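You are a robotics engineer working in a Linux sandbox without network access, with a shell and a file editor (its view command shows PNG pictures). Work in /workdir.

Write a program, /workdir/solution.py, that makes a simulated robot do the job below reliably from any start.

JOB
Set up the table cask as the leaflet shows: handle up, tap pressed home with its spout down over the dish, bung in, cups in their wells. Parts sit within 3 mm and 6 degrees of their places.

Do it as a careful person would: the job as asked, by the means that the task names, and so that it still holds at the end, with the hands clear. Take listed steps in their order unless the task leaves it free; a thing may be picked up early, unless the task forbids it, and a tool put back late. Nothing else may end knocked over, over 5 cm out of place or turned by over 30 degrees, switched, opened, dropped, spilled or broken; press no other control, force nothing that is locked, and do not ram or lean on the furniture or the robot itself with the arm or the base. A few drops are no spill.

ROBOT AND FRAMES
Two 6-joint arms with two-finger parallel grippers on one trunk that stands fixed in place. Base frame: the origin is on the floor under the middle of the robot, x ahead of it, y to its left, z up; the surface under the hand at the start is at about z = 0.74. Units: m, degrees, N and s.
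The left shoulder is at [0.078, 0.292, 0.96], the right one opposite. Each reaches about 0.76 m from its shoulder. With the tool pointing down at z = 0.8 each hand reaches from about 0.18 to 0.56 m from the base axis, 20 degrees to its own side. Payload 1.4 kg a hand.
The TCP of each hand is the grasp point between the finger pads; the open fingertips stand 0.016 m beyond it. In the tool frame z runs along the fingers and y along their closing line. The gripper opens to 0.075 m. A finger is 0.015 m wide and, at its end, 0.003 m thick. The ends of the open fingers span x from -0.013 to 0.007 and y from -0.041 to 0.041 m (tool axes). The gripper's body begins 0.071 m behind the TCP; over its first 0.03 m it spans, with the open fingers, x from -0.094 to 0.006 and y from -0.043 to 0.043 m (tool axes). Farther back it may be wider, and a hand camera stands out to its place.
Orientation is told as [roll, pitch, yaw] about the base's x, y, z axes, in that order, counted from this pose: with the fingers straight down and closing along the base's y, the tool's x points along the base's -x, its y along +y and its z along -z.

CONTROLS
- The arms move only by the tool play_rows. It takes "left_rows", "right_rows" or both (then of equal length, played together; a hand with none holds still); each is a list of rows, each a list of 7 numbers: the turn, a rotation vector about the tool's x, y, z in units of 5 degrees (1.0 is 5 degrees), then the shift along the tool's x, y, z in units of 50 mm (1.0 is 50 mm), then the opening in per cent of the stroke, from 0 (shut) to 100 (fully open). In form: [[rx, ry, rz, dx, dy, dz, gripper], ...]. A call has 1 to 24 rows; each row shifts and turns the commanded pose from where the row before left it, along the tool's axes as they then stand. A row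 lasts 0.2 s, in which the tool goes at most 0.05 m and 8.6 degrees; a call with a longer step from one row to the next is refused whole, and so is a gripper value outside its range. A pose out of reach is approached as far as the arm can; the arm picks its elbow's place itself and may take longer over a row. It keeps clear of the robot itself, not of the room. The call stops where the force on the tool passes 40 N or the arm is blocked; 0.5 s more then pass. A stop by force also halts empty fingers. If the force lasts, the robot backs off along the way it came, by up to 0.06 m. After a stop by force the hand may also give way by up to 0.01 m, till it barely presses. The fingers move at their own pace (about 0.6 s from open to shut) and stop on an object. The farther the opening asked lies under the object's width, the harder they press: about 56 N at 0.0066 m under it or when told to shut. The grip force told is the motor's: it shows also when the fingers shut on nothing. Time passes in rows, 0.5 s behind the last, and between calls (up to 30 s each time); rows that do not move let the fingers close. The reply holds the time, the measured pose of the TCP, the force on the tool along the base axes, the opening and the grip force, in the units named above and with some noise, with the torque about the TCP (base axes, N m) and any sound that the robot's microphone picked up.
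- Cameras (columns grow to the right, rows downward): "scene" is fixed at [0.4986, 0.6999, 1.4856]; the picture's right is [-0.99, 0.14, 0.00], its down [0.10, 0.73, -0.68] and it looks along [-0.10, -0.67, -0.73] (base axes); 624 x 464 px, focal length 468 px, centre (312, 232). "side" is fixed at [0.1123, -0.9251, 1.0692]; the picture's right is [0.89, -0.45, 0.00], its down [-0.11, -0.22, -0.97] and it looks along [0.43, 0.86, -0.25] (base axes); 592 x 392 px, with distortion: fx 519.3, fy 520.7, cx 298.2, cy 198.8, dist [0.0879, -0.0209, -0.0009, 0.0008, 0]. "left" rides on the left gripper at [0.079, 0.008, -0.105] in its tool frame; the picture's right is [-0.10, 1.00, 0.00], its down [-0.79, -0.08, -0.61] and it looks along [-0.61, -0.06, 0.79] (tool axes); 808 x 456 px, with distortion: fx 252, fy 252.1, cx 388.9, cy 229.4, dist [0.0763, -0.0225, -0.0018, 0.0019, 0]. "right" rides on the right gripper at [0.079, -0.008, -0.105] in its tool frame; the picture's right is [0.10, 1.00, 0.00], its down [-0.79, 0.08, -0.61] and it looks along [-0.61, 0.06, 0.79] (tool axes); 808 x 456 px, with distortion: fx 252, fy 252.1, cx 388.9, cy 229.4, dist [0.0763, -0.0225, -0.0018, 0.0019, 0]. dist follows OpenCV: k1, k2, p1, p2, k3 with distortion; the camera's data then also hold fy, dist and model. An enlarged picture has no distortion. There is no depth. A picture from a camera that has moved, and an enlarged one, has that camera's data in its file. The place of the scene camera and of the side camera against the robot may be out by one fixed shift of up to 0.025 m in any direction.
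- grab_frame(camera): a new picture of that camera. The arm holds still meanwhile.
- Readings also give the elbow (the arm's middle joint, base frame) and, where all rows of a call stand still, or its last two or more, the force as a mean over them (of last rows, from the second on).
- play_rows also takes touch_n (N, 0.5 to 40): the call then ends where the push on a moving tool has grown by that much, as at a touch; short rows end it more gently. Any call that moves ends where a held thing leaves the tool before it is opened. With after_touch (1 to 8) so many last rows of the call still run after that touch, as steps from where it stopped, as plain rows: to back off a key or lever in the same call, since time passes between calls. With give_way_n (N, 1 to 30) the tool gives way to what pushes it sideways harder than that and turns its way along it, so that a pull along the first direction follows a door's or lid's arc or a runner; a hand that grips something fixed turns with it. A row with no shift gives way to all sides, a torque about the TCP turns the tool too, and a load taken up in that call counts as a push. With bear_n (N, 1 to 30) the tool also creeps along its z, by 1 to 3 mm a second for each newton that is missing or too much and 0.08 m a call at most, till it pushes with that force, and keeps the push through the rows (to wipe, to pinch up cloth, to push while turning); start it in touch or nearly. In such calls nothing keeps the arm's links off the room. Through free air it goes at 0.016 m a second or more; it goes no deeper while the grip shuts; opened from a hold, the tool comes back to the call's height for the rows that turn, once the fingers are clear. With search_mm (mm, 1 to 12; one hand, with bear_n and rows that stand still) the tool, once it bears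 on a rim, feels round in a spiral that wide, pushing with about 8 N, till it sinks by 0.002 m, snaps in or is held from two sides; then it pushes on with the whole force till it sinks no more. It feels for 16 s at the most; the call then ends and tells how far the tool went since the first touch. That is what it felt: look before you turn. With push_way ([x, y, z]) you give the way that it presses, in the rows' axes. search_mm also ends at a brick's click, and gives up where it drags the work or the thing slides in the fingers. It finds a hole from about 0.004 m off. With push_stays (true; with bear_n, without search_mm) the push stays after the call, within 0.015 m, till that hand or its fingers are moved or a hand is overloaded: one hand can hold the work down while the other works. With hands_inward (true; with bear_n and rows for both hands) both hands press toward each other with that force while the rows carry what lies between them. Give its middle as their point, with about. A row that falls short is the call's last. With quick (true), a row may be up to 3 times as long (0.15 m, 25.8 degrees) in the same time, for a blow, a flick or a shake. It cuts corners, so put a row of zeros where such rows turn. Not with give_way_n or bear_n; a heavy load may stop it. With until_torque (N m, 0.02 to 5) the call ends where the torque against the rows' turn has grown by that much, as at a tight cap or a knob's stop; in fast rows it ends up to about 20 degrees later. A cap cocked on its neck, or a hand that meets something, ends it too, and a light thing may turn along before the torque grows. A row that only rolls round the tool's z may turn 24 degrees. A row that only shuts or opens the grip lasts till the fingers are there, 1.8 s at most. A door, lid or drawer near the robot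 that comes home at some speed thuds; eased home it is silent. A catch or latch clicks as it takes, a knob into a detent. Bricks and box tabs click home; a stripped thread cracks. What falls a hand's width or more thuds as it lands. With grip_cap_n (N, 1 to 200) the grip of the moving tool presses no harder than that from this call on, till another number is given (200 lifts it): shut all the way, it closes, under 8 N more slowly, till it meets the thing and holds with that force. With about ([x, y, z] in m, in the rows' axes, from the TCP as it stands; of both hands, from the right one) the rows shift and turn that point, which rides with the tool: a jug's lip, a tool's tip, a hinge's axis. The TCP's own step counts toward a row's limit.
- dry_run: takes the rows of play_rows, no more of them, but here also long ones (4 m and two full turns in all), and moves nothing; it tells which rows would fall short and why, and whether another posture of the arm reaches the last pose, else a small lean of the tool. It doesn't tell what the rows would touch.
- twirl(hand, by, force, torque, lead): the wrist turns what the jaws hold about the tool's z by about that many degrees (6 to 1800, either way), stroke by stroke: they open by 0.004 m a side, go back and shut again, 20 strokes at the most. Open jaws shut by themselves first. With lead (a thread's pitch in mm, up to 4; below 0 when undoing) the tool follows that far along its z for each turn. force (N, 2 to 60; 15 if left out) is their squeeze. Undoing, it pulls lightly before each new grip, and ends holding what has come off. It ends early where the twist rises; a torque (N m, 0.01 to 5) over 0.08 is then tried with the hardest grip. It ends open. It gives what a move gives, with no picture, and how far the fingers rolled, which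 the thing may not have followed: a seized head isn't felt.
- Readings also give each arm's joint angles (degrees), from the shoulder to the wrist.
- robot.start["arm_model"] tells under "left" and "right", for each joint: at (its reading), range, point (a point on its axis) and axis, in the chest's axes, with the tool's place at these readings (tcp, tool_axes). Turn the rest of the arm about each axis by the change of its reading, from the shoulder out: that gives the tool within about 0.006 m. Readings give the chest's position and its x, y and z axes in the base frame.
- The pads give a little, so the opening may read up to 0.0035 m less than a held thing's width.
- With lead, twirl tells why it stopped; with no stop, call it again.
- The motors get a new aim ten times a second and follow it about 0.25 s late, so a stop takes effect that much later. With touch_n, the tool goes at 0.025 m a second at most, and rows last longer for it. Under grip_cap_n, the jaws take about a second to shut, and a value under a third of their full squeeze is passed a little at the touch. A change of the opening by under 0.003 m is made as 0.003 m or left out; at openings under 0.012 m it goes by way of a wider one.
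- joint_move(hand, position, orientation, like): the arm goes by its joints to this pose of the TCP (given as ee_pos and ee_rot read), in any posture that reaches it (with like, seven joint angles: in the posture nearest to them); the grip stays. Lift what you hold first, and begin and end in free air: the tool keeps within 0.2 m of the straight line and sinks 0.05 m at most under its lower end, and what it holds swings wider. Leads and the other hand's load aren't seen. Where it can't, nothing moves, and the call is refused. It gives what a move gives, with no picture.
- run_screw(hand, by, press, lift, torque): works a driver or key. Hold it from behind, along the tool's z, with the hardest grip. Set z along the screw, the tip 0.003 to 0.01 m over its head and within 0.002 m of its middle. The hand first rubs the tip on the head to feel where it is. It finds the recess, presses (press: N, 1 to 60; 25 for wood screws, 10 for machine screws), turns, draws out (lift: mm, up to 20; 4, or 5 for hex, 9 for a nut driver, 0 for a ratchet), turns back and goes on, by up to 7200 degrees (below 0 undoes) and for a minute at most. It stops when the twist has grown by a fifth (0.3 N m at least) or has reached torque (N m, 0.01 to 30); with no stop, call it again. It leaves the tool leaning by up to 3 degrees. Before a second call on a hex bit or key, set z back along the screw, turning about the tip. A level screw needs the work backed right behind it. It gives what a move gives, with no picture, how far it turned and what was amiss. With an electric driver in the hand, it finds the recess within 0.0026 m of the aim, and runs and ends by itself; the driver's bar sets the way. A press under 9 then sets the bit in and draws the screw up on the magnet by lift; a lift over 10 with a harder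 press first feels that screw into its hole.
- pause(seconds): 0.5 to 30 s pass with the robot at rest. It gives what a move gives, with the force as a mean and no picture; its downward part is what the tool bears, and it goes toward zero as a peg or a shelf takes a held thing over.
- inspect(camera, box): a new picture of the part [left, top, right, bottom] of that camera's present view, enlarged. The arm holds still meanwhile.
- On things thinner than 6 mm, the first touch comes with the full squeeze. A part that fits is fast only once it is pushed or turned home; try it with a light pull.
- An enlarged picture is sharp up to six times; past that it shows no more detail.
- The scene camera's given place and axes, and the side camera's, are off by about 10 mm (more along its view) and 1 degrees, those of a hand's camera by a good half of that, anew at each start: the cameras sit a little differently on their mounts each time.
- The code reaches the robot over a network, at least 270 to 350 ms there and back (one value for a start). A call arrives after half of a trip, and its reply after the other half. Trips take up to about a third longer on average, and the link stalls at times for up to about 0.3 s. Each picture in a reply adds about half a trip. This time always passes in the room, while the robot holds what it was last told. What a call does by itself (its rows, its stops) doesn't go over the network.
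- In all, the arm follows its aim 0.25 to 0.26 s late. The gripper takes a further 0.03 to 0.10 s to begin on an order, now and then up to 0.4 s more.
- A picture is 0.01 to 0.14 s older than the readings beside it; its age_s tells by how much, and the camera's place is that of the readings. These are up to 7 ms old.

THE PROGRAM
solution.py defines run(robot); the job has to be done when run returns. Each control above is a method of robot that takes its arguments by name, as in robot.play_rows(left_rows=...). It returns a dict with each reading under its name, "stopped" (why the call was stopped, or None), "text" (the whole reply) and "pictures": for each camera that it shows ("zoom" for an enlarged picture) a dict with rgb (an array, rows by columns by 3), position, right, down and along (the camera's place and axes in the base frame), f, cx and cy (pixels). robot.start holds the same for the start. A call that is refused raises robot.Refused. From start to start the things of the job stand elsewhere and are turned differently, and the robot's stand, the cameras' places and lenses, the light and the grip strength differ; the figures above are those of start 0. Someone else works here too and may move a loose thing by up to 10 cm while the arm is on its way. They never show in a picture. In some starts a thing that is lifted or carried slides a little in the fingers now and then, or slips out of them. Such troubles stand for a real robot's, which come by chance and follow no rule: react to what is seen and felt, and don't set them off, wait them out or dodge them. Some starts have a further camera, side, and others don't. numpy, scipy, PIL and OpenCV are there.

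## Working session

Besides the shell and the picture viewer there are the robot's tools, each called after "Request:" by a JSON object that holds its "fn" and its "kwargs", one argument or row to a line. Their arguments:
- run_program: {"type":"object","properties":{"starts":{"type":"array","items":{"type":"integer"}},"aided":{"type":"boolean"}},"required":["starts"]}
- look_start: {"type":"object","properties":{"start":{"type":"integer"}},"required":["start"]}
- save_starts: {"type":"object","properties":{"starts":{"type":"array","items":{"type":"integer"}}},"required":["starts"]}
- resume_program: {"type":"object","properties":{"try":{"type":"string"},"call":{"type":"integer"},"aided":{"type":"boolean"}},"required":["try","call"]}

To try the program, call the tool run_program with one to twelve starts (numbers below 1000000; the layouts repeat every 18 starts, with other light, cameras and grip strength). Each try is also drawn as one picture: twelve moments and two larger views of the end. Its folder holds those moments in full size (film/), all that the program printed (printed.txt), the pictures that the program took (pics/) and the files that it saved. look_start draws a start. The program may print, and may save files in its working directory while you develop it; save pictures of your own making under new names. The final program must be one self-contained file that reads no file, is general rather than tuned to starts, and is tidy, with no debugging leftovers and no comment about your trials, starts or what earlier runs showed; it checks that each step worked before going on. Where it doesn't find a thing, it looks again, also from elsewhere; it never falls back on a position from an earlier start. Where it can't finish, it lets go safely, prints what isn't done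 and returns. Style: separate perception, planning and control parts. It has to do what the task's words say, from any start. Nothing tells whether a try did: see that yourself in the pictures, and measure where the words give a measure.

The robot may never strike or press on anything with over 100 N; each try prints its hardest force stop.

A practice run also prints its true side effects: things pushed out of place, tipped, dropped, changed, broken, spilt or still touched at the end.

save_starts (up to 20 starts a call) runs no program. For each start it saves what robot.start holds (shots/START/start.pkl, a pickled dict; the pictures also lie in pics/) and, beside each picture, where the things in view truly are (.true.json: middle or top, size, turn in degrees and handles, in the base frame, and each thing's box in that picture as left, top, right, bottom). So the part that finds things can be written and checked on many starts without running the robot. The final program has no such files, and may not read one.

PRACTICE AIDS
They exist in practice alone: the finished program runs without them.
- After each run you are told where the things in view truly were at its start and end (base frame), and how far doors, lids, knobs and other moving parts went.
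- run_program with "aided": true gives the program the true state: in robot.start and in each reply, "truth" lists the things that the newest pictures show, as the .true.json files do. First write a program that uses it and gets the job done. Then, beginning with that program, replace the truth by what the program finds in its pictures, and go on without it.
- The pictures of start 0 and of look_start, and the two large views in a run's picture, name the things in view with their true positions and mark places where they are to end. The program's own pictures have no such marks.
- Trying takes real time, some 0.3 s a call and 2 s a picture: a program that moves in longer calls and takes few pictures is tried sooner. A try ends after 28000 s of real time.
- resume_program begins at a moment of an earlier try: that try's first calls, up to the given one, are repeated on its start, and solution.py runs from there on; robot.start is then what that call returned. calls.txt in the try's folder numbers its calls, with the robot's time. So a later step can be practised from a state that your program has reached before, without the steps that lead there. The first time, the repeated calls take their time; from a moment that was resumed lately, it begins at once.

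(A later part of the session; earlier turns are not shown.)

```bash
cd /workdir && cat src/20_robot.py src/30_edges.py
```

```text
# ======================================================================================
# The robot's model
# ======================================================================================

JOINT_AXES = np.array([Z, Y, Y, Y, X, Z])
JOINT_STEPS = np.array([(0, 0, 0), (20, 0, 0), (0, 0, 264), (-60, 0, 245), (0, 0, 74), (0, 0, 0)]) * MM
TOOL_STEP = at(44, 0, 166.3)
JOINT_LOW = np.array([-140, -86, 19, -87, -87, -117]) * DEG
JOINT_HIGH = np.array([140, 116, 173, 87, 87, 117]) * DEG
LINK_MASSES = [(1, 1.24, (0, 0, 0.13)), (2, 0.85, (-0.054, 0, 0.12)), (3, 0.46, (0, 0, 0.054)),
               (4, 0.35, (0.03, 0, 0)), (5, 0.6, (0, 0, 0.07))]
STIFFNESS = np.array([80, 80, 80, 10, 10, 10])
GRAVITY = -9.81 * Z
STROKE = 75 * MM
FINGERTIP = 15 * MM


def link_frames(q):
    """Frames of the six links and of the tool, from the arm's base; q may be a stack."""
    frames = [np.eye(4)]
    for axis, step, angle in zip(JOINT_AXES, JOINT_STEPS, np.moveaxis(q, -1, 0)):
        frames.append(frames[-1] @ pose(turn(np.multiply.outer(angle, axis)), step))
    return np.stack(frames[1:] + [frames[-1] @ TOOL_STEP], -3)


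def joint_angles(tool):
    """Joint angles, elbow up, for a tool pose from the arm's base; NaN where it is too far."""
    R = tool[..., :3, :3]
    wrist = tool[..., :3, 3] - R @ TOOL_STEP[:3, 3]
    heading = np.arctan2(wrist[..., 1], wrist[..., 0])
    M = turn(np.multiply.outer(-heading, Z)) @ R
    pitch = np.arctan2(M[..., 0, 2], M[..., 2, 2]) % (2 * np.pi)
    upper, fore, short = norm(JOINT_STEPS[2:5])
    out = norm(wrist[..., :2]) - JOINT_STEPS[1, 0] - short * np.sin(pitch)
    up = wrist[..., 2] - short * np.cos(pitch)
    cosine = (out ** 2 + up ** 2 - upper ** 2 - fore ** 2) / (2 * upper * fore)
    bend = np.arccos(np.where(abs(cosine) <= 1, cosine, np.nan))
    shoulder = np.arctan2(out, up) - np.arctan2(fore * np.sin(bend), upper + fore * np.cos(bend))
    elbow = bend + np.arctan2(-JOINT_STEPS[3, 0], JOINT_STEPS[3, 2])
    return np.stack([heading, shoulder, elbow, pitch - shoulder - elbow,
                     -np.arcsin(np.clip(M[..., 1, 2], -1, 1)), np.arctan2(M[..., 1, 0], M[..., 1, 1])], -1)


def jacobian(frames, point):
    """Shift of a point of the hand and turn of the hand for each joint, in the frames' axes."""
    axes = np.einsum('...jab,jb->...ja', frames[..., :6, :3, :3], JOINT_AXES)
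    levers = np.asarray(point)[..., None, :] - frames[..., :6, :3, 3]
    return np.swapaxes(np.concatenate([np.cross(axes, levers), axes], -1), -1, -2)


def joint_torques(frames, point, force):
    """Torques that a force on a point of the hand puts on the joints."""
    return np.einsum('...ij,...i->...j', jacobian(frames, point)[..., :3, :], force)


def own_weight(frames):
    torques = 0
    for link, mass, centre in LINK_MASSES:
        point = frames[..., link, :3, :3] @ centre + frames[..., link, :3, 3]
        torques = torques + joint_torques(frames, point, mass * GRAVITY) * (np.arange(6) <= link)
    return torques


# A finger's sections in the tool's frame: z, its x range, its y range beyond half the opening.
FINGER = np.array([(-66, -94, 7, 4, 24), (-58, -94, 7, 4, 24), (-51.7, -75, 6.7, 3.3, 23.8),
                   (-43.3, -56.5, 6.5, 2.8, 20.7), (-12, -29.3, 6.5, 0.8, 7.5),
                   (5, -14, 6.3, 0, 4.5), (14.9, -4.2, 6.4, 0, 2.7)])
CARRIAGE = box((-94, -48, -87), (7, 48, -58)).blank()


def finger_mesh(opening, sections=FINGER):
    """Both fingers, with a crease along the inner edge that faces the hand's camera."""
    half = opening / 2 / MM
    meshes = []
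    for side, crease in ((1, 1), (-1, 2)):
        rings = []
        for z, x0, x1, inner, outer in sections:
            y0, y1 = sorted([side * (half + inner), side * (half + outer)])
            rings.append([(x0, y0, z), (x1, y0, z), (x1, y1, z), (x0, y1, z)])
        meshes.append(loft(rings))
        meshes[-1].crease[crease:-4:4] = True
    return meshes[0] + meshes[1]


def finger_points():
    """Points on the faces of each finger of a shut hand."""
    points = []
    for z in (15, 11, 6, 1, -5, -11, -17, -23, -30, -37, -44, -51, -58):
        x0, x1, inner, outer = (np.interp(z, FINGER[:, 0], column) for column in FINGER.T[1:])
        count = 2 + int((x1 - x0) / (6 + (15 - z) / 20))
        points += [(x, y, z) for x in np.linspace(x0, x1, count) for y in (inner, outer)]
    return {side: np.array(points) * [MM, side * MM, MM] for side in (1, -1)}


FINGER_POINTS = finger_points()

# Balls (x, y, z, radius) that cover the arm, for each of its frames.
ARM_BALLS = {
    1: [(0, 0, z, 48 if z in (0, 264) else 38) for z in range(0, 265, 44)],
    2: [(-35, 0, 20, 42)] + [(-60, 0, z, 36) for z in range(45, 246, 40)],
    3: [(0, 0, 0, 44), (-57, 0, 74, 40), (-30, 0, 45, 36), (25, 0, 55, 28)],
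    4: [(0, 0, 0, 38), (0, 0, 30, 35)],
    6: [(-44, 0, -105, 35), (-88, 0, -100, 22), (88, 0, -117, 26)]
       + [(x, 0, -118, 11) for x in (0, 20, 40, 60)]
       + [(x, y, -75, 15) for x in (-84, -58, -30, -4) for y in (-37, -13, 13, 37)],
}
ARM_BALLS = {link: np.array(balls) * MM for link, balls in ARM_BALLS.items()}
BALL_RADII = np.concatenate([balls[:, 3] for balls in ARM_BALLS.values()])
BALL_LINKS = np.array([link for link, balls in ARM_BALLS.items() for _ in balls])
SLAB = box((-90, -450, 790), (170, 450, 856))
TRUNK = Kind('trunk', SLAB, [SLAB, rod((0, 0, 800), (0, 0, 1700), 45, 12)]
             + [rod((60, y, 800), (60, y, 890), 55, 12) for y in (-300, 300)])


def ball_centres(frames):
    return np.concatenate([apply(frames[..., link, :, :], balls[:, :3])
                           for link, balls in ARM_BALLS.items()], -2)


# ======================================================================================
# Perception: fitting a mesh to the edges in one picture
# ======================================================================================

EDGE_NOISE = 0.12
EDGE_CLEAR = 0.25
EDGE_WAYS = 8


class Picture:
    """An undistorted picture with its lens data; points are in the camera's frame."""

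    def __init__(self, data):
        self.rgb = data['rgb']
        self.f = float(data['f'])
        self.centre = np.array([data['cx'], data['cy']]) - 0.5
        self.size = np.array(self.rgb.shape[1::-1])
        self.told = pose(np.c_[data['right'], data['down'], data['along']], data['position'])
        self.levels = {}
        self.gaps = None

    def project(self, points):
        return points[..., :2] / np.maximum(points[..., 2:], 1e-4) * self.f + self.centre

    def ray(self, pixels):
        xy = (np.asarray(pixels, float) - self.centre) / self.f
        return np.concatenate([xy, np.ones_like(xy[..., :1])], -1)

    def holds(self, pixels, margin=0):
        return np.all((pixels >= margin) & (pixels <= self.size - 1 - margin), -1)

    def smooth(self, sigma):
        """Blurred picture on a scale that gives edges in the shade their due weight."""
        if sigma not in self.levels:
            blurred = cv2.GaussianBlur(self.rgb.astype(np.float32), (0, 0), sigma)
            self.levels[sigma] = 2 * np.sqrt(blurred + 12)
        return self.levels[sigma]

    def edge_gaps(self):
        """Distance of each pixel from a faint and from a clear edge, for each edge direction."""
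        if self.gaps is None:
            image = self.smooth(1.2)
            gx, gy = (cv2.Sobel(image, cv2.CV_32F, k, 1 - k, scale=1 / 8) for k in (1, 0))
            xx, yy, xy = (gx * gx).sum(-1), (gy * gy).sum(-1), (gx * gy).sum(-1)
            way = 0.5 * np.arctan2(2 * xy, xx - yy)
            strength = np.sqrt(np.hypot(xx - yy, 2 * xy))
            dx, dy = ((strength * trig(way) * 1000).astype(np.int16) for trig in (np.cos, np.sin))
            thin = cv2.Canny(dx, dy, 150, 300, L2gradient=True) > 0
            self.gaps = np.empty((EDGE_WAYS, *thin.shape, 2), np.float32)
            for k in range(EDGE_WAYS):
                fits = thin & (np.cos(2 * (way - k * np.pi / EDGE_WAYS)) > np.cos(2 * 22 * DEG))
                for level, edges in enumerate((fits, fits & (strength > 0.6))):
                    self.gaps[k, ..., level] = cv2.distanceTransform(
                        (~edges).astype(np.uint8), cv2.DIST_L2, 3)
        return self.gaps


def lookup(image, pixels):
    flat = np.asarray(pixels, np.float32).reshape(len(pixels), -1, 2)
    values = cv2.remap(image, flat, None, cv2.INTER_LINEAR, borderMode=cv2.BORDER_REPLICATE)
    return values.reshape(pixels.shape[:-1] + image.shape[2:])


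class Screen:
    """What stands before a camera: triangles and balls, in the camera's frame."""

    def __init__(self, triangles=(), balls=()):
        triangles = np.reshape(triangles, (-1, 3, 3))
        a, b, c = triangles[:, 0], triangles[:, 1], triangles[:, 2]
        cones = np.stack([np.cross(b, c), np.cross(c, a), np.cross(a, b)], 1)
        volume = np.sum(cones[:, 0] * a, -1)
        facing = volume < -1e-14
        self.cones = (cones[facing] / volume[facing, None, None]).astype(np.float32)
        self.balls = np.reshape(balls, (-1, 4))

    def hides(self, points):
        hidden = np.zeros(len(points), bool)
        if not len(points):
            return hidden
        distance = norm(points)
        if len(self.cones):
            near = (points * (1 - 0.7 * MM / distance)[:, None]).astype(np.float32)
            a, b, c = (self.cones[:, k] @ near.T for k in range(3))
            hidden |= np.any((np.minimum(np.minimum(a, b), c) > 0) & (a + b + c > 1), 0)
        if len(self.balls):
            along = self.balls[:, :3] @ (points / distance[:, None]).T
            aside = np.sum(self.balls[:, :3] ** 2, -1)[:, None] - along ** 2
            hidden |= np.any((aside < self.balls[:, 3:] ** 2) & (along > 0) & (along < distance), 0)
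        return hidden


class Outline:
    """Evenly spread points on those edges of a mesh that a camera sees.

    T is the mesh's pose in the camera's frame. slope tells how each point's pixel moves with a
    small motion [shift, turn] of the mesh in its own frame.
    """

    def __init__(self, mesh, T, picture, screen=None, count=260):
        ends = apply(T, mesh.ends)
        facing = np.einsum('eij,ej->ei', mesh.normals @ T[:3, :3].T, ends.mean(1)) < 0
        shows = np.where(mesh.crease, facing.any(1), facing[:, 0] != facing[:, 1])
        lines = np.flatnonzero(shows & (ends[..., 2].min(1) > 0.02))
        pixels = picture.project(ends[lines])
        way = pixels[:, 1] - pixels[:, 0]
        total = np.r_[0, np.cumsum(norm(way))]
        own = Screen(apply(T, mesh.triangles))
        spacing = max(total[-1] / count, 1.5)
        for again in (True, False):
            at = np.arange(spacing / 2, total[-1], spacing)
            k = np.searchsorted(total, at) - 1
            part = (at - total[k]) / (total[k + 1] - total[k])
            points = ends[lines[k], 0] + (ends[lines[k], 1] - ends[lines[k], 0]) * part[:, None]
            keep = ~own.hides(points)
            unhidden = max(keep.sum(), 1)
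            keep &= picture.holds(picture.project(points), 3)
            if screen is not None:
                keep[keep] = ~screen.hides(points[keep])
            if not again or keep.sum() > count / 2 or spacing < 2:
                break
            spacing = max(1.5, spacing * max(keep.sum() / count, 0.2))
        self.share = keep.sum() / unhidden
        self.length = keep.sum() * spacing
        self.line, self.part = lines[k[keep]], part[keep]
        self.rim = facing[self.line, 0] != facing[self.line, 1]
        self.points = points[keep]
        self.local = apply(inverse(T), self.points)
        self.pixels = picture.project(self.points)
        self.along = unit(way[k[keep]])
        self.across = self.along[:, ::-1] * [1, -1]
        depth = self.points[:, 2, None, None]
        lens = np.concatenate([np.broadcast_to(np.eye(2), (len(depth), 2, 2)),
                               -self.points[:, :2, None] / depth], 2) * picture.f / depth
        moved = lens @ T[:3, :3]
        self.slope = np.concatenate([moved, np.cross(self.local[:, None], moved)], 2)
        self.slope_across = np.einsum('ni,nij->nj', self.across, self.slope)

    def __len__(self):
        return len(self.points)


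def edge_peaks(picture, outline, reach, keep=4):
    """Offsets and strengths of the clearest edges across each outline point."""
    steps = np.arange(-reach - 2, reach + 3)
    grid = (outline.pixels[:, None, None] + steps[:, None, None] * outline.across[:, None, None]
            + np.array([-2, 0, 2])[:, None] * outline.along[:, None, None])
    values = lookup(picture.smooth(0.9), grid)
    profile = values.mean(2)
    across = norm(profile[:, 2:] - profile[:, :-2]) / 2
    along = norm(values[:, 1:-1, 2] - values[:, 1:-1, 0]) / 4
    left, mid, right = across[:, :-2], across[:, 1:-1], across[:, 2:]
    peak = (mid >= left) & (mid > right) & (mid > 1.5 * along[:, 1:-1])
    offset = steps[2:-2] + 0.5 * (right - left) / np.maximum(2 * mid - left - right, 1e-6)
    strength = np.where(peak, np.clip(mid - EDGE_NOISE, 0, None), 0)
    strength = strength / (strength + EDGE_CLEAR)
    best = np.argsort(-strength * np.exp(-0.5 * (steps[2:-2] / (reach + 1)) ** 2), 1)[:, :keep]
    return (np.where(np.take_along_axis(peak, best, 1), np.take_along_axis(offset, best, 1), 0),
            np.take_along_axis(strength, best, 1))


def edge_match(picture, outline):
    """The share of an outline that lies on edges of the picture."""
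    offset, strength = edge_peaks(picture, outline, 4)
    width = max(1.2, 0.25 * MM * picture.f / np.median(outline.points[:, 2]))
    return np.mean((strength * np.exp(-0.5 * (offset / width) ** 2)).max(1) > 0.15)


def root_of(cov):
    values, vectors = np.linalg.eigh(cov)
    return vectors * np.sqrt(np.clip(values, 0, None))


def rough_motions(picture, outline, cov, rng):
    """The few motions, likely under cov, that best lay the outline on the picture's edges."""
    root = root_of(cov)
    pick = np.unique(np.linspace(0, len(outline) - 1, 90).astype(int))
    slope = outline.slope[pick] @ root
    sway, axes = np.linalg.eigh(np.einsum('nki,nkj->ij', slope, slope) / len(pick))
    sway = np.sqrt(np.clip(sway, 1e-9, None))
    if sway[-1] < 1.2:
        return [np.zeros(6)]
    slope = (slope @ axes).reshape(-1, 6).T.astype(np.float32)
    across = outline.across[pick]
    way = np.round(np.arctan2(across[:, 1], across[:, 0]) * EDGE_WAYS / np.pi).astype(int) % EDGE_WAYS
    gaps = picture.edge_gaps()

    def scores(draws, slack):
        pixels = outline.pixels[pick] + (draws.astype(np.float32) @ slope).reshape(len(draws), -1, 2)
        inside = picture.holds(pixels)
        u, v = np.moveaxis(np.round(pixels * inside[..., None]).astype(int), -1, 0)
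        near = np.clip(1 - gaps[way, v, u] / slack, 0, 1).mean(-1)
        return np.where(inside, near, 0.15).mean(1) - 0.004 * np.sum(draws ** 2, 1)

    slack = max(3.0, min(0.5 * sway[-1], 0.12 * norm(outline.pixels.std(0))), 0.12 * sway[-1])
    draws = rng.normal(size=(5000, 6)) * np.where(sway > slack / 3, 1.4, 0)
    draws[0] = 0
    while True:
        order = np.argsort(-scores(draws, slack))[:600]
        seeds = []
        for draw in draws[order]:
            if not seeds or norm((np.array(seeds) - draw) * sway).min() > slack:
                seeds.append(draw)
                if len(seeds) == 16:
                    break
        if slack <= 3:
            return [root @ axes @ seed for seed in seeds[:3]]
        spread = np.minimum(0.5 * slack / sway, 0.6)
        draws = np.concatenate([seeds, np.repeat(seeds, 120, 0)
                                + rng.normal(size=(120 * len(seeds), 6)) * spread])
        slack = max(3.0, slack * 0.6)


class Fit:
    """A mesh's pose in a camera's frame, drawn from a guess on to the picture's edges.

    match is the share of the outline that lies on edges. weight and pull are what the edges alone
    say about a further small motion d: weight @ d = pull.
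    """

    def __init__(self, mesh, picture, guess, cov, screen, motion):
        self.T = guess @ twist_pose(motion)
        self.match = self.merit = 0
        stiffness = np.linalg.inv(cov + np.diag([1e-10] * 3 + [1e-8] * 3))
        for reach, widths in ((8, (4, 3, 2, 1.5)), (5, (2, 1.5, 1)), (3, (1.2, 1))):
            self.outline = outline = Outline(mesh, self.T, picture, screen)
            if len(outline) < 12:
                return
            offset, strength = edge_peaks(picture, outline, reach)
            J = outline.slope_across
            noise = np.hypot(0.45, 0.1 * MM * picture.f / np.median(outline.points[:, 2]))
            trust = min(1, min(40, outline.length / 12) / len(outline)) / noise ** 2
            away = pose_twist(inverse(guess) @ self.T)
            step = np.zeros(6)
            for width in widths:
                miss = offset - (J @ step)[:, None]
                odds = strength * np.exp(-0.5 * (miss / (width * max(1, noise))) ** 2)
                k = np.arange(len(J)), odds.argmax(1)
                w = odds[k] / (odds[k] + 0.2) * trust
                self.weight = (J.T * w) @ J
                self.pull = (J.T * w) @ offset[k]
                step = np.linalg.solve(self.weight + stiffness, self.pull - stiffness @ away)
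            self.T = self.T @ twist_pose(step)
            self.pull = self.pull - self.weight @ step
        self.support = odds[k]
        self.miss = offset[k] - J @ step
        self.match = float(np.mean(odds[k] > 0.15))
        self.surprise = float((away + step) @ stiffness @ (away + step))
        self.merit = float(odds[k].mean()) - 0.004 * self.surprise


def fit_mesh(mesh, picture, guess, cov, screen, rng):
    """The best Fit near the guess, or None where too little of the mesh is in sight."""
    outline = Outline(mesh, guess, picture, screen)
    if len(outline) < 12:
        return None
    fits = [Fit(mesh, picture, guess, cov, screen, motion)
            for motion in rough_motions(picture, outline, cov, rng)]
    return max((fit for fit in fits if fit.match), key=lambda fit: fit.merit, default=None)
```

```bash
cd /workdir && cat src/40_world.py src/45_eyes.py
```

```text
# ======================================================================================
# Perception: one Kalman filter for where the cameras, the hands and the things truly are
# ======================================================================================

class Guess:
    """An uncertain pose. slope tells its small motion for each number of the filter."""

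    __array_ufunc__ = None

    def __init__(self, T, slope):
        self.T, self.slope = T, slope

    def __matmul__(self, other):
        if isinstance(other, Guess):
            return Guess(self.T @ other.T, adjoint(inverse(other.T)) @ self.slope + other.slope)
        return Guess(self.T @ other, adjoint(inverse(other)) @ self.slope)

    def inverse(self):
        return Guess(inverse(self.T), -adjoint(self.T) @ self.slope)


class Block:
    """Six numbers of the filter, which correct a pose or six joint angles."""

    def __init__(self, value, first):
        self.value = value
        self.span = slice(first, first + 6)
        self.slope = np.eye(6, Filter.SIZE, first)

    def guess(self):
        return Guess(self.value, self.slope)

    def correct(self, step):
        self.value = self.value @ twist_pose(step) if self.value.ndim == 2 else self.value + step


class Filter:
    SIZE = 6 * 28
    FIT_FLOOR = spread(0.12, 0.06)

    def __init__(self):
        self.cov = np.zeros((self.SIZE, self.SIZE))
        self.blocks = []

    def add(self, value, cov):
        self.blocks.append(Block(value, 6 * len(self.blocks)))
        self.reset(self.blocks[-1], value, cov)
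        return self.blocks[-1]

    def reset(self, block, value, cov):
        block.value = value
        self.cov[block.span] = self.cov[:, block.span] = 0
        self.cov[block.span, block.span] = cov

    def assign(self, block, guess):
        rows = guess.slope @ self.cov
        block.value = guess.T
        self.cov[block.span], self.cov[:, block.span] = rows, rows.T
        self.cov[block.span, block.span] = rows @ guess.slope.T

    def loosen(self, block, cov):
        self.cov[block.span, block.span] += cov

    def fade(self, block, kept, deviation):
        """Keeps a share of each of a block's numbers and lets the rest be drawn anew."""
        block.value = block.value * kept
        self.cov[block.span] *= kept[:, None]
        self.cov[:, block.span] *= kept
        self.loosen(block, np.diag((1 - kept ** 2) * deviation ** 2))

    def save(self):
        return self.cov.copy(), [block.value for block in self.blocks]

    def restore(self, state):
        self.cov = state[0].copy()
        for block, value in zip(self.blocks, state[1]):
            block.value = value

    def cov_of(self, guess):
        return guess.slope @ self.cov @ guess.slope.T

    def learn(self, guess, T, weight, pull=np.zeros(6)):
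        """Takes in that the guessed pose was found at T, with weight and pull as in Fit."""
        damp = np.linalg.inv(np.eye(6) + weight @ self.FIT_FLOOR)
        pull = damp @ (weight @ pose_twist(inverse(guess.T) @ T) + pull)
        weight = damp @ weight
        shared = self.cov @ guess.slope.T
        gain = shared @ np.linalg.inv(np.eye(6) + weight @ guess.slope @ shared)
        step = gain @ pull
        self.cov -= gain @ weight @ shared.T
        self.cov = (self.cov + self.cov.T) / 2
        for block in self.blocks:
            block.correct(step[block.span])


class Limb:
    """What is known about one arm: its readings, and how its true pose differs from them.

    aim are the joint angles that the motors were last told. Under a motor's torque its link stands
    off the reading, by some backlash (play) and in proportion to the torque (give).
    """

    PLAY_TORQUE = np.array([0.17, 0.17, 0.17, 0.06, 0.04, 0.04])
    WANDER = np.array([0.08, 0.06, 0.06, 0.14, 0.14, 0.1]) * DEG

    def __init__(self, name, filter_, start):
        def angles(values, deviations):
            return filter_.add(np.array(values) * DEG, np.diag(np.array(deviations) * DEG) ** 2)

        self.name, self.filter = name, filter_
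        self.sign = 1 if name == 'right' else -1
        points = start['arm_model'][name]['point']
        self.root = shift(np.round(np.add(start['chest position'], [*points[0][:2], points[1][2]]), 3))
        self.base = filter_.add(self.root @ at(3, 0, 0) @ spin(Y, -0.9 * DEG),
                                spread((9, 6, 3), (0.25, 0.25, 0.3)))
        self.zero = angles([0, 0.35, 0.25, 0, 0, 0], [0.5, 0.4, 0.4, 2.2, 2, 2.4])
        self.play = angles([0.25, 0, 0, 0.1, 0.13, 0.06], [0.1, 0.03, 0.03, 0.05, 0.06, 0.05])
        self.give = angles([0.02, 0.045, 0.01, 0.25, 0.24, 0.2], [0.02, 0.02, 0.02, 0.12, 0.12, 0.12])
        self.wander = angles(np.zeros(6), self.WANDER / DEG)
        self.held = None
        self.aim = self.reading = self.read(start)
        self.torques = own_weight(link_frames(self.reading))
        self.opening = start[name + '_grip_width']

    def read_tool(self, reply):
        R = Rotation.from_euler('xyz', reply[self.name + '_ee_rot'], degrees=True).as_matrix()
        return pose(R * [-1, 1, -1], reply[self.name + '_ee_pos'])

    def read(self, reply):
        """Joint angles as read, made finer with the reading of the tool's place."""
        a = reply[self.name + '_joint angles']
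        q = np.array([self.sign * a[0], a[1], a[3], a[4], self.sign * (a[5] - 90), self.sign * a[6]]) * DEG
        frames = self.root @ link_frames(q)
        J = jacobian(frames, frames[6, :3, 3])[:3]
        miss = np.subtract(reply[self.name + '_ee_pos'], frames[6, :3, 3])
        return q + J.T @ np.linalg.solve(J @ J.T + 0.05 ** 2 * np.eye(3), miss)

    def note(self, reply):
        reading = self.read(reply)
        torques = own_weight(link_frames(reading)) - STIFFNESS * (self.aim - reading)
        change = (norm(reading - self.reading) / (40 * DEG)
                  + (self.sag(torques) - self.sag(self.torques)) ** 2 / (0.5 * DEG) ** 2)
        self.filter.fade(self.wander, np.exp(-change), self.WANDER)
        self.reading, self.torques = reading, torques
        self.opening = reply[self.name + '_grip_width']

    def sag(self, torques):
        return self.give.value * torques + self.play.value * np.tanh(torques / self.PLAY_TORQUE)

    def error(self, torques):
        """True joint angles less their readings, while the motors bear these torques."""
        return self.zero.value + self.wander.value + self.sag(torques)

    @property
    def q(self):
        return self.reading + self.error(self.torques)

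    def frames(self, q=None):
        return self.base.value @ link_frames(self.q if q is None else q)

    @property
    def T(self):
        return self.frames()[6]

    def guess(self):
        frames = link_frames(self.q)
        J = adjoint(pose(frames[6, :3, :3].T)) @ jacobian(frames, frames[6, :3, 3])
        slope = (self.zero.slope + self.wander.slope + self.torques[:, None] * self.give.slope
                 + np.tanh(self.torques / self.PLAY_TORQUE)[:, None] * self.play.slope)
        return self.base.guess() @ Guess(frames[6], J @ slope)

    def solve(self, tool):
        """True joint angles for true tool poses."""
        return joint_angles(inverse(self.base.value) @ tool)

    def margin(self, q):
        """How far the joints are from their limits; below zero where q can't be reached."""
        q = q - self.zero.value
        return np.nan_to_num(np.minimum(q - JOINT_LOW, JOINT_HIGH - q).min(-1), nan=-1)


class Thing:
    """A thing whose place is given from its base: the room (None), a hand, or a thing that bears it."""

    def __init__(self, kind, filter_):
        self.kind, self.filter = kind, filter_
        self.place = filter_.add(np.eye(4), np.zeros((6, 6)))
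        self.known = False
        self.base = None

    def guess(self):
        return self.place.guess() if self.base is None else self.base.guess() @ self.place.guess()

    @property
    def T(self):
        return self.place.value if self.base is None else self.base.T @ self.place.value

    @property
    def middle(self):
        return apply(self.T, self.kind.middle)

    @property
    def limb(self):
        return self.base if isinstance(self.base, Limb) else None

    def goes_with(self, other):
        return other in (self, self.base) or isinstance(self.base, Thing) and self.base.goes_with(other)

    def own_cov(self, T, shifts, turns):
        """Covariance of a motion about the middle along the axes that T is given in."""
        A = adjoint(inverse(T) @ shift(apply(T, self.kind.middle)))
        cov = A @ spread(shifts, turns) @ A.T
        if self.kind.round:
            cov[5] = cov[:, 5] = 0
        return cov

    def put(self, T, shifts, turns):
        """Starts afresh from the pose T; the deviations are in millimetres and degrees."""
        self.set_on(None)
        self.known = True
        self.filter.reset(self.place, T, self.own_cov(T, shifts, turns))

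    def loosen(self, shift_, turn_):
        """Allows for a move of about so many millimetres and degrees; a level one on the table."""
        shifts, turns = ((1, 1, 0.05), (0.05, 0.05, 1)) if self.base is None else (1, 1)
        self.filter.loosen(self.place, self.own_cov(self.place.value, np.multiply(shift_, shifts),
                                                    np.multiply(turn_, turns)))

    def set_on(self, base):
        guess = self.guess()
        self.filter.assign(self.place, guess if base is None else base.guess().inverse() @ guess)
        if self.limb:
            self.limb.held = None
        self.base = base
        if self.limb:
            self.limb.held = self


class Camera:
    def __init__(self, name, data, filter_, limb=None, limb_told=np.eye(4)):
        self.name, self.limb = name, limb
        self.size = np.array(data['rgb'].shape[1::-1])
        self.f, self.centre = data['f'], np.array([data['cx'], data['cy']])
        self.bend = data.get('dist', (0, 0))[:2]
        told = inverse(limb_told) @ Picture(data).told
        self.mount = filter_.add(told, spread(5, 0.5) if limb else spread((16, 16, 20), 0.8))

    def guess(self):
        return self.mount.guess() if self.limb is None else self.limb.guess() @ self.mount.guess()

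    @property
    def T(self):
        return self.mount.value if self.limb is None else self.limb.T @ self.mount.value

    def pixels(self, points):
        """Where points in the camera's frame are in its whole picture."""
        xy = points[..., :2] / np.maximum(points[..., 2:], 0.01)
        r2 = np.minimum(np.sum(xy ** 2, -1, keepdims=True), 3)
        return xy * (1 + self.bend[0] * r2 + self.bend[1] * r2 ** 2) * self.f + self.centre

    def holds(self, points):
        pixels = self.pixels(points)
        return np.all((pixels > 0) & (pixels < self.size), -1) & (points[..., 2] > 0.03)

    def box_around(self, points):
        """The least sharp box of the picture's own shape around points in the camera's frame."""
        pixels = np.clip(self.pixels(points), 0, self.size)
        low, high = pixels.min(0), pixels.max(0)
        size = np.floor(self.size * np.clip(((high - low) / self.size).max(), 1 / 6, 1))
        corner = np.floor(np.clip((low + high - size) / 2, 0, self.size - size))
        return [int(v) for v in (*corner, *(corner + size))]


class World:
    KIT = [PLINTH, LEAFLET, CASK, RACK, BLOCK, SADDLE, SADDLE, DISH, TAP, BUNG, CUP, CUP, CUP, CUP]

    def __init__(self, start):
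        self.filter = Filter()
        self.limbs = [Limb(name, self.filter, start) for name in ('left', 'right')]
        self.hand_cameras = {limb: Camera(limb.name, start['pictures'][limb.name], self.filter, limb,
                                          limb.read_tool(start)) for limb in self.limbs}
        self.fixed_cameras = [Camera(name, start['pictures'][name], self.filter)
                              for name in ('scene', 'side') if name in start['pictures']]
        self.cameras = self.fixed_cameras + list(self.hand_cameras.values())
        self.things = [Thing(kind, self.filter) for kind in self.KIT]

    def all(self, kind):
        return [thing for thing in self.things if thing.kind is kind]

    def one(self, kind):
        return self.all(kind)[0]

    def known(self):
        return [thing for thing in self.things if thing.known]

    def other(self, limb):
        return self.limbs[self.limbs[0] is limb]

    def screens(self, camera, view=None):
        """A function that gives all that stands before the camera, one thing left out.

        With view, a hand camera's pose, its own arm is left out too.
        """
        C = inverse(camera.T if view is None else view)
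        triangles = {thing: apply(C @ thing.T, thing.kind.mesh.triangles) for thing in self.known()}
        triangles[TRUNK] = apply(C, TRUNK.mesh.triangles)
        balls = []
        for limb in self.limbs:
            own = limb is camera.limb
            frames = C @ limb.frames()
            hand = finger_mesh(limb.opening + 2 * MM * (limb.held is not None)) + CARRIAGE
            triangles[limb] = apply(inverse(camera.mount.value) if own else frames[6], hand.triangles)
            if not own or view is None:
                balls.append(np.c_[ball_centres(frames), BALL_RADII][BALL_LINKS < (3 if own else 7)])

        def screen(thing=None):
            return Screen(np.concatenate([t for key, t in triangles.items() if key is not thing]),
                          np.concatenate(balls))
        return screen


# ======================================================================================
# Perception: measuring things that are about where they are thought to be
# ======================================================================================

GOOD_MATCH, SURE_MATCH = 0.6, 0.82
UPSETS = [(0.03, 0.03), (2, 2), (8, 12)]
LANDMARKS = (PLINTH, CASK, SADDLE)
CUBE = np.array(list(itertools.product((-1, 1), repeat=3)))


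class Eyes:
    def __init__(self, robot, world):
        self.robot, self.world, self.filter = robot, world, world.filter
        self.rng = np.random.default_rng(0)

    def zoom(self, camera, points=None):
        """A picture of these points of the room, or of all that the camera sees."""
        box_ = [0, 0, *map(int, camera.size)]
        if points is not None:
            box_ = camera.box_around(apply(inverse(camera.T), points))
        return Picture(self.robot.inspect(camera=camera.name, box=box_)['pictures']['zoom'])

    def find_mount(self, limb):
        """Learns how the hand's camera sits from the edges of its own empty fingers."""
        camera = self.world.hand_cameras[limb]
        fingers = finger_mesh(limb.opening, FINGER[3:])
        reach = apply(limb.T, fingers.ends.reshape(-1, 3))
        picture = self.zoom(camera, np.concatenate([reach + corner * 12 * MM for corner in CUBE]))
        guess = camera.mount.guess().inverse()
        fit = fit_mesh(fingers, picture, guess.T, self.filter.cov_of(guess), None, self.rng)
        if fit and fit.match > GOOD_MATCH:
            self.filter.learn(guess, fit.T, fit.weight / 4, fit.pull / 4)
            return True
        return False

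    def outline(self, thing, camera, picture, screen):
        """The thing's outline in a picture, or None where too little of it is in sight."""
        T = inverse(camera.T) @ thing.T
        points = apply(T, thing.kind.points)
        if not np.any(picture.holds(picture.project(points)) & (points[:, 2] > 0)):
            return None
        outline = Outline(thing.kind.mesh, T, picture, screen)
        enough = outline.length > 90 and outline.share > (0.3 if thing.kind.radius < 0.04 else 0.08)
        return outline if enough else None

    def measure(self, thing, shots):
        """Learns from a thing in some pictures. Gives how well it then matches them, or None."""
        for camera, picture in shots:
            screen = self.world.screens(camera)(thing)
            if self.outline(thing, camera, picture, screen):
                guess = camera.guess().inverse() @ thing.guess()
                fit = fit_mesh(thing.kind.mesh, picture, guess.T, self.filter.cov_of(guess), screen, self.rng)
                if fit and fit.match > GOOD_MATCH:
                    self.filter.learn(guess, fit.T, fit.weight, fit.pull)
        matches, weights = [], []
        for camera, picture in shots:
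            outline = self.outline(thing, camera, picture, self.world.screens(camera)(thing))
            if outline:
                matches.append(edge_match(picture, outline))
                weights.append(min(outline.length, 600))
        return float(np.average(matches, weights=weights)) if matches else None

    def track(self, thing, shots, upsets):
        """Measures a thing that may have been upset by one of these (millimetres, degrees)."""
        before = kept = self.filter.save()
        best = 0
        for upset in upsets:
            self.filter.restore(before)
            thing.loosen(*upset)
            match = self.measure(thing, shots)
            if match is None:
                break
            if match > max(best + 0.04, GOOD_MATCH):
                best, kept = match, self.filter.save()
            if best > SURE_MATCH:
                break
        self.filter.restore(kept)
        return best if best or match is not None else None

    def in_sight(self, camera, thing, view=None):
        """The share of a thing that a camera sees, or would see from the pose view."""
        points = apply(inverse(camera.T if view is None else view) @ thing.T, thing.kind.points)
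        return np.mean(camera.holds(points) & ~self.world.screens(camera, view)(thing).hides(points))

    def look(self, thing, spot=None, cameras=None):
        """Measures a thing, and the large ones about it, with each camera that sees it.

        The pictures take in the point spot too. Gives the thing's match; None if it is hidden.
        """
        shots = []
        for camera in cameras or self.world.cameras:
            if self.in_sight(camera, thing) > 0.15:
                guess = camera.guess().inverse() @ thing.guess()
                rim = 14 * MM + 2.5 * np.sqrt(np.trace(self.filter.cov_of(guess)[:3, :3]))
                points = apply(thing.T, thing.kind.points)
                if spot is not None:
                    points = np.r_[points, spot + CUBE * 12 * MM]
                shots.append((camera, self.zoom(camera, np.concatenate([points + c * rim for c in unit(CUBE)]))))
        for other in self.world.known():
            if other.kind in LANDMARKS and not other.goes_with(thing):
                self.track(other, shots, UPSETS[:2])
        return self.track(thing, shots, UPSETS)

    def doubt(self, thing, base=None, point=(0, 0, 0)):
        """Covariance of a point of a thing, in the room's axes, as against the thing base."""
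        guess = thing.guess() @ shift(point)
        R = guess.T[:3, :3]
        if base is not None:
            guess = base.guess().inverse() @ guess
        return R @ self.filter.cov_of(guess)[:3, :3] @ R.T
```

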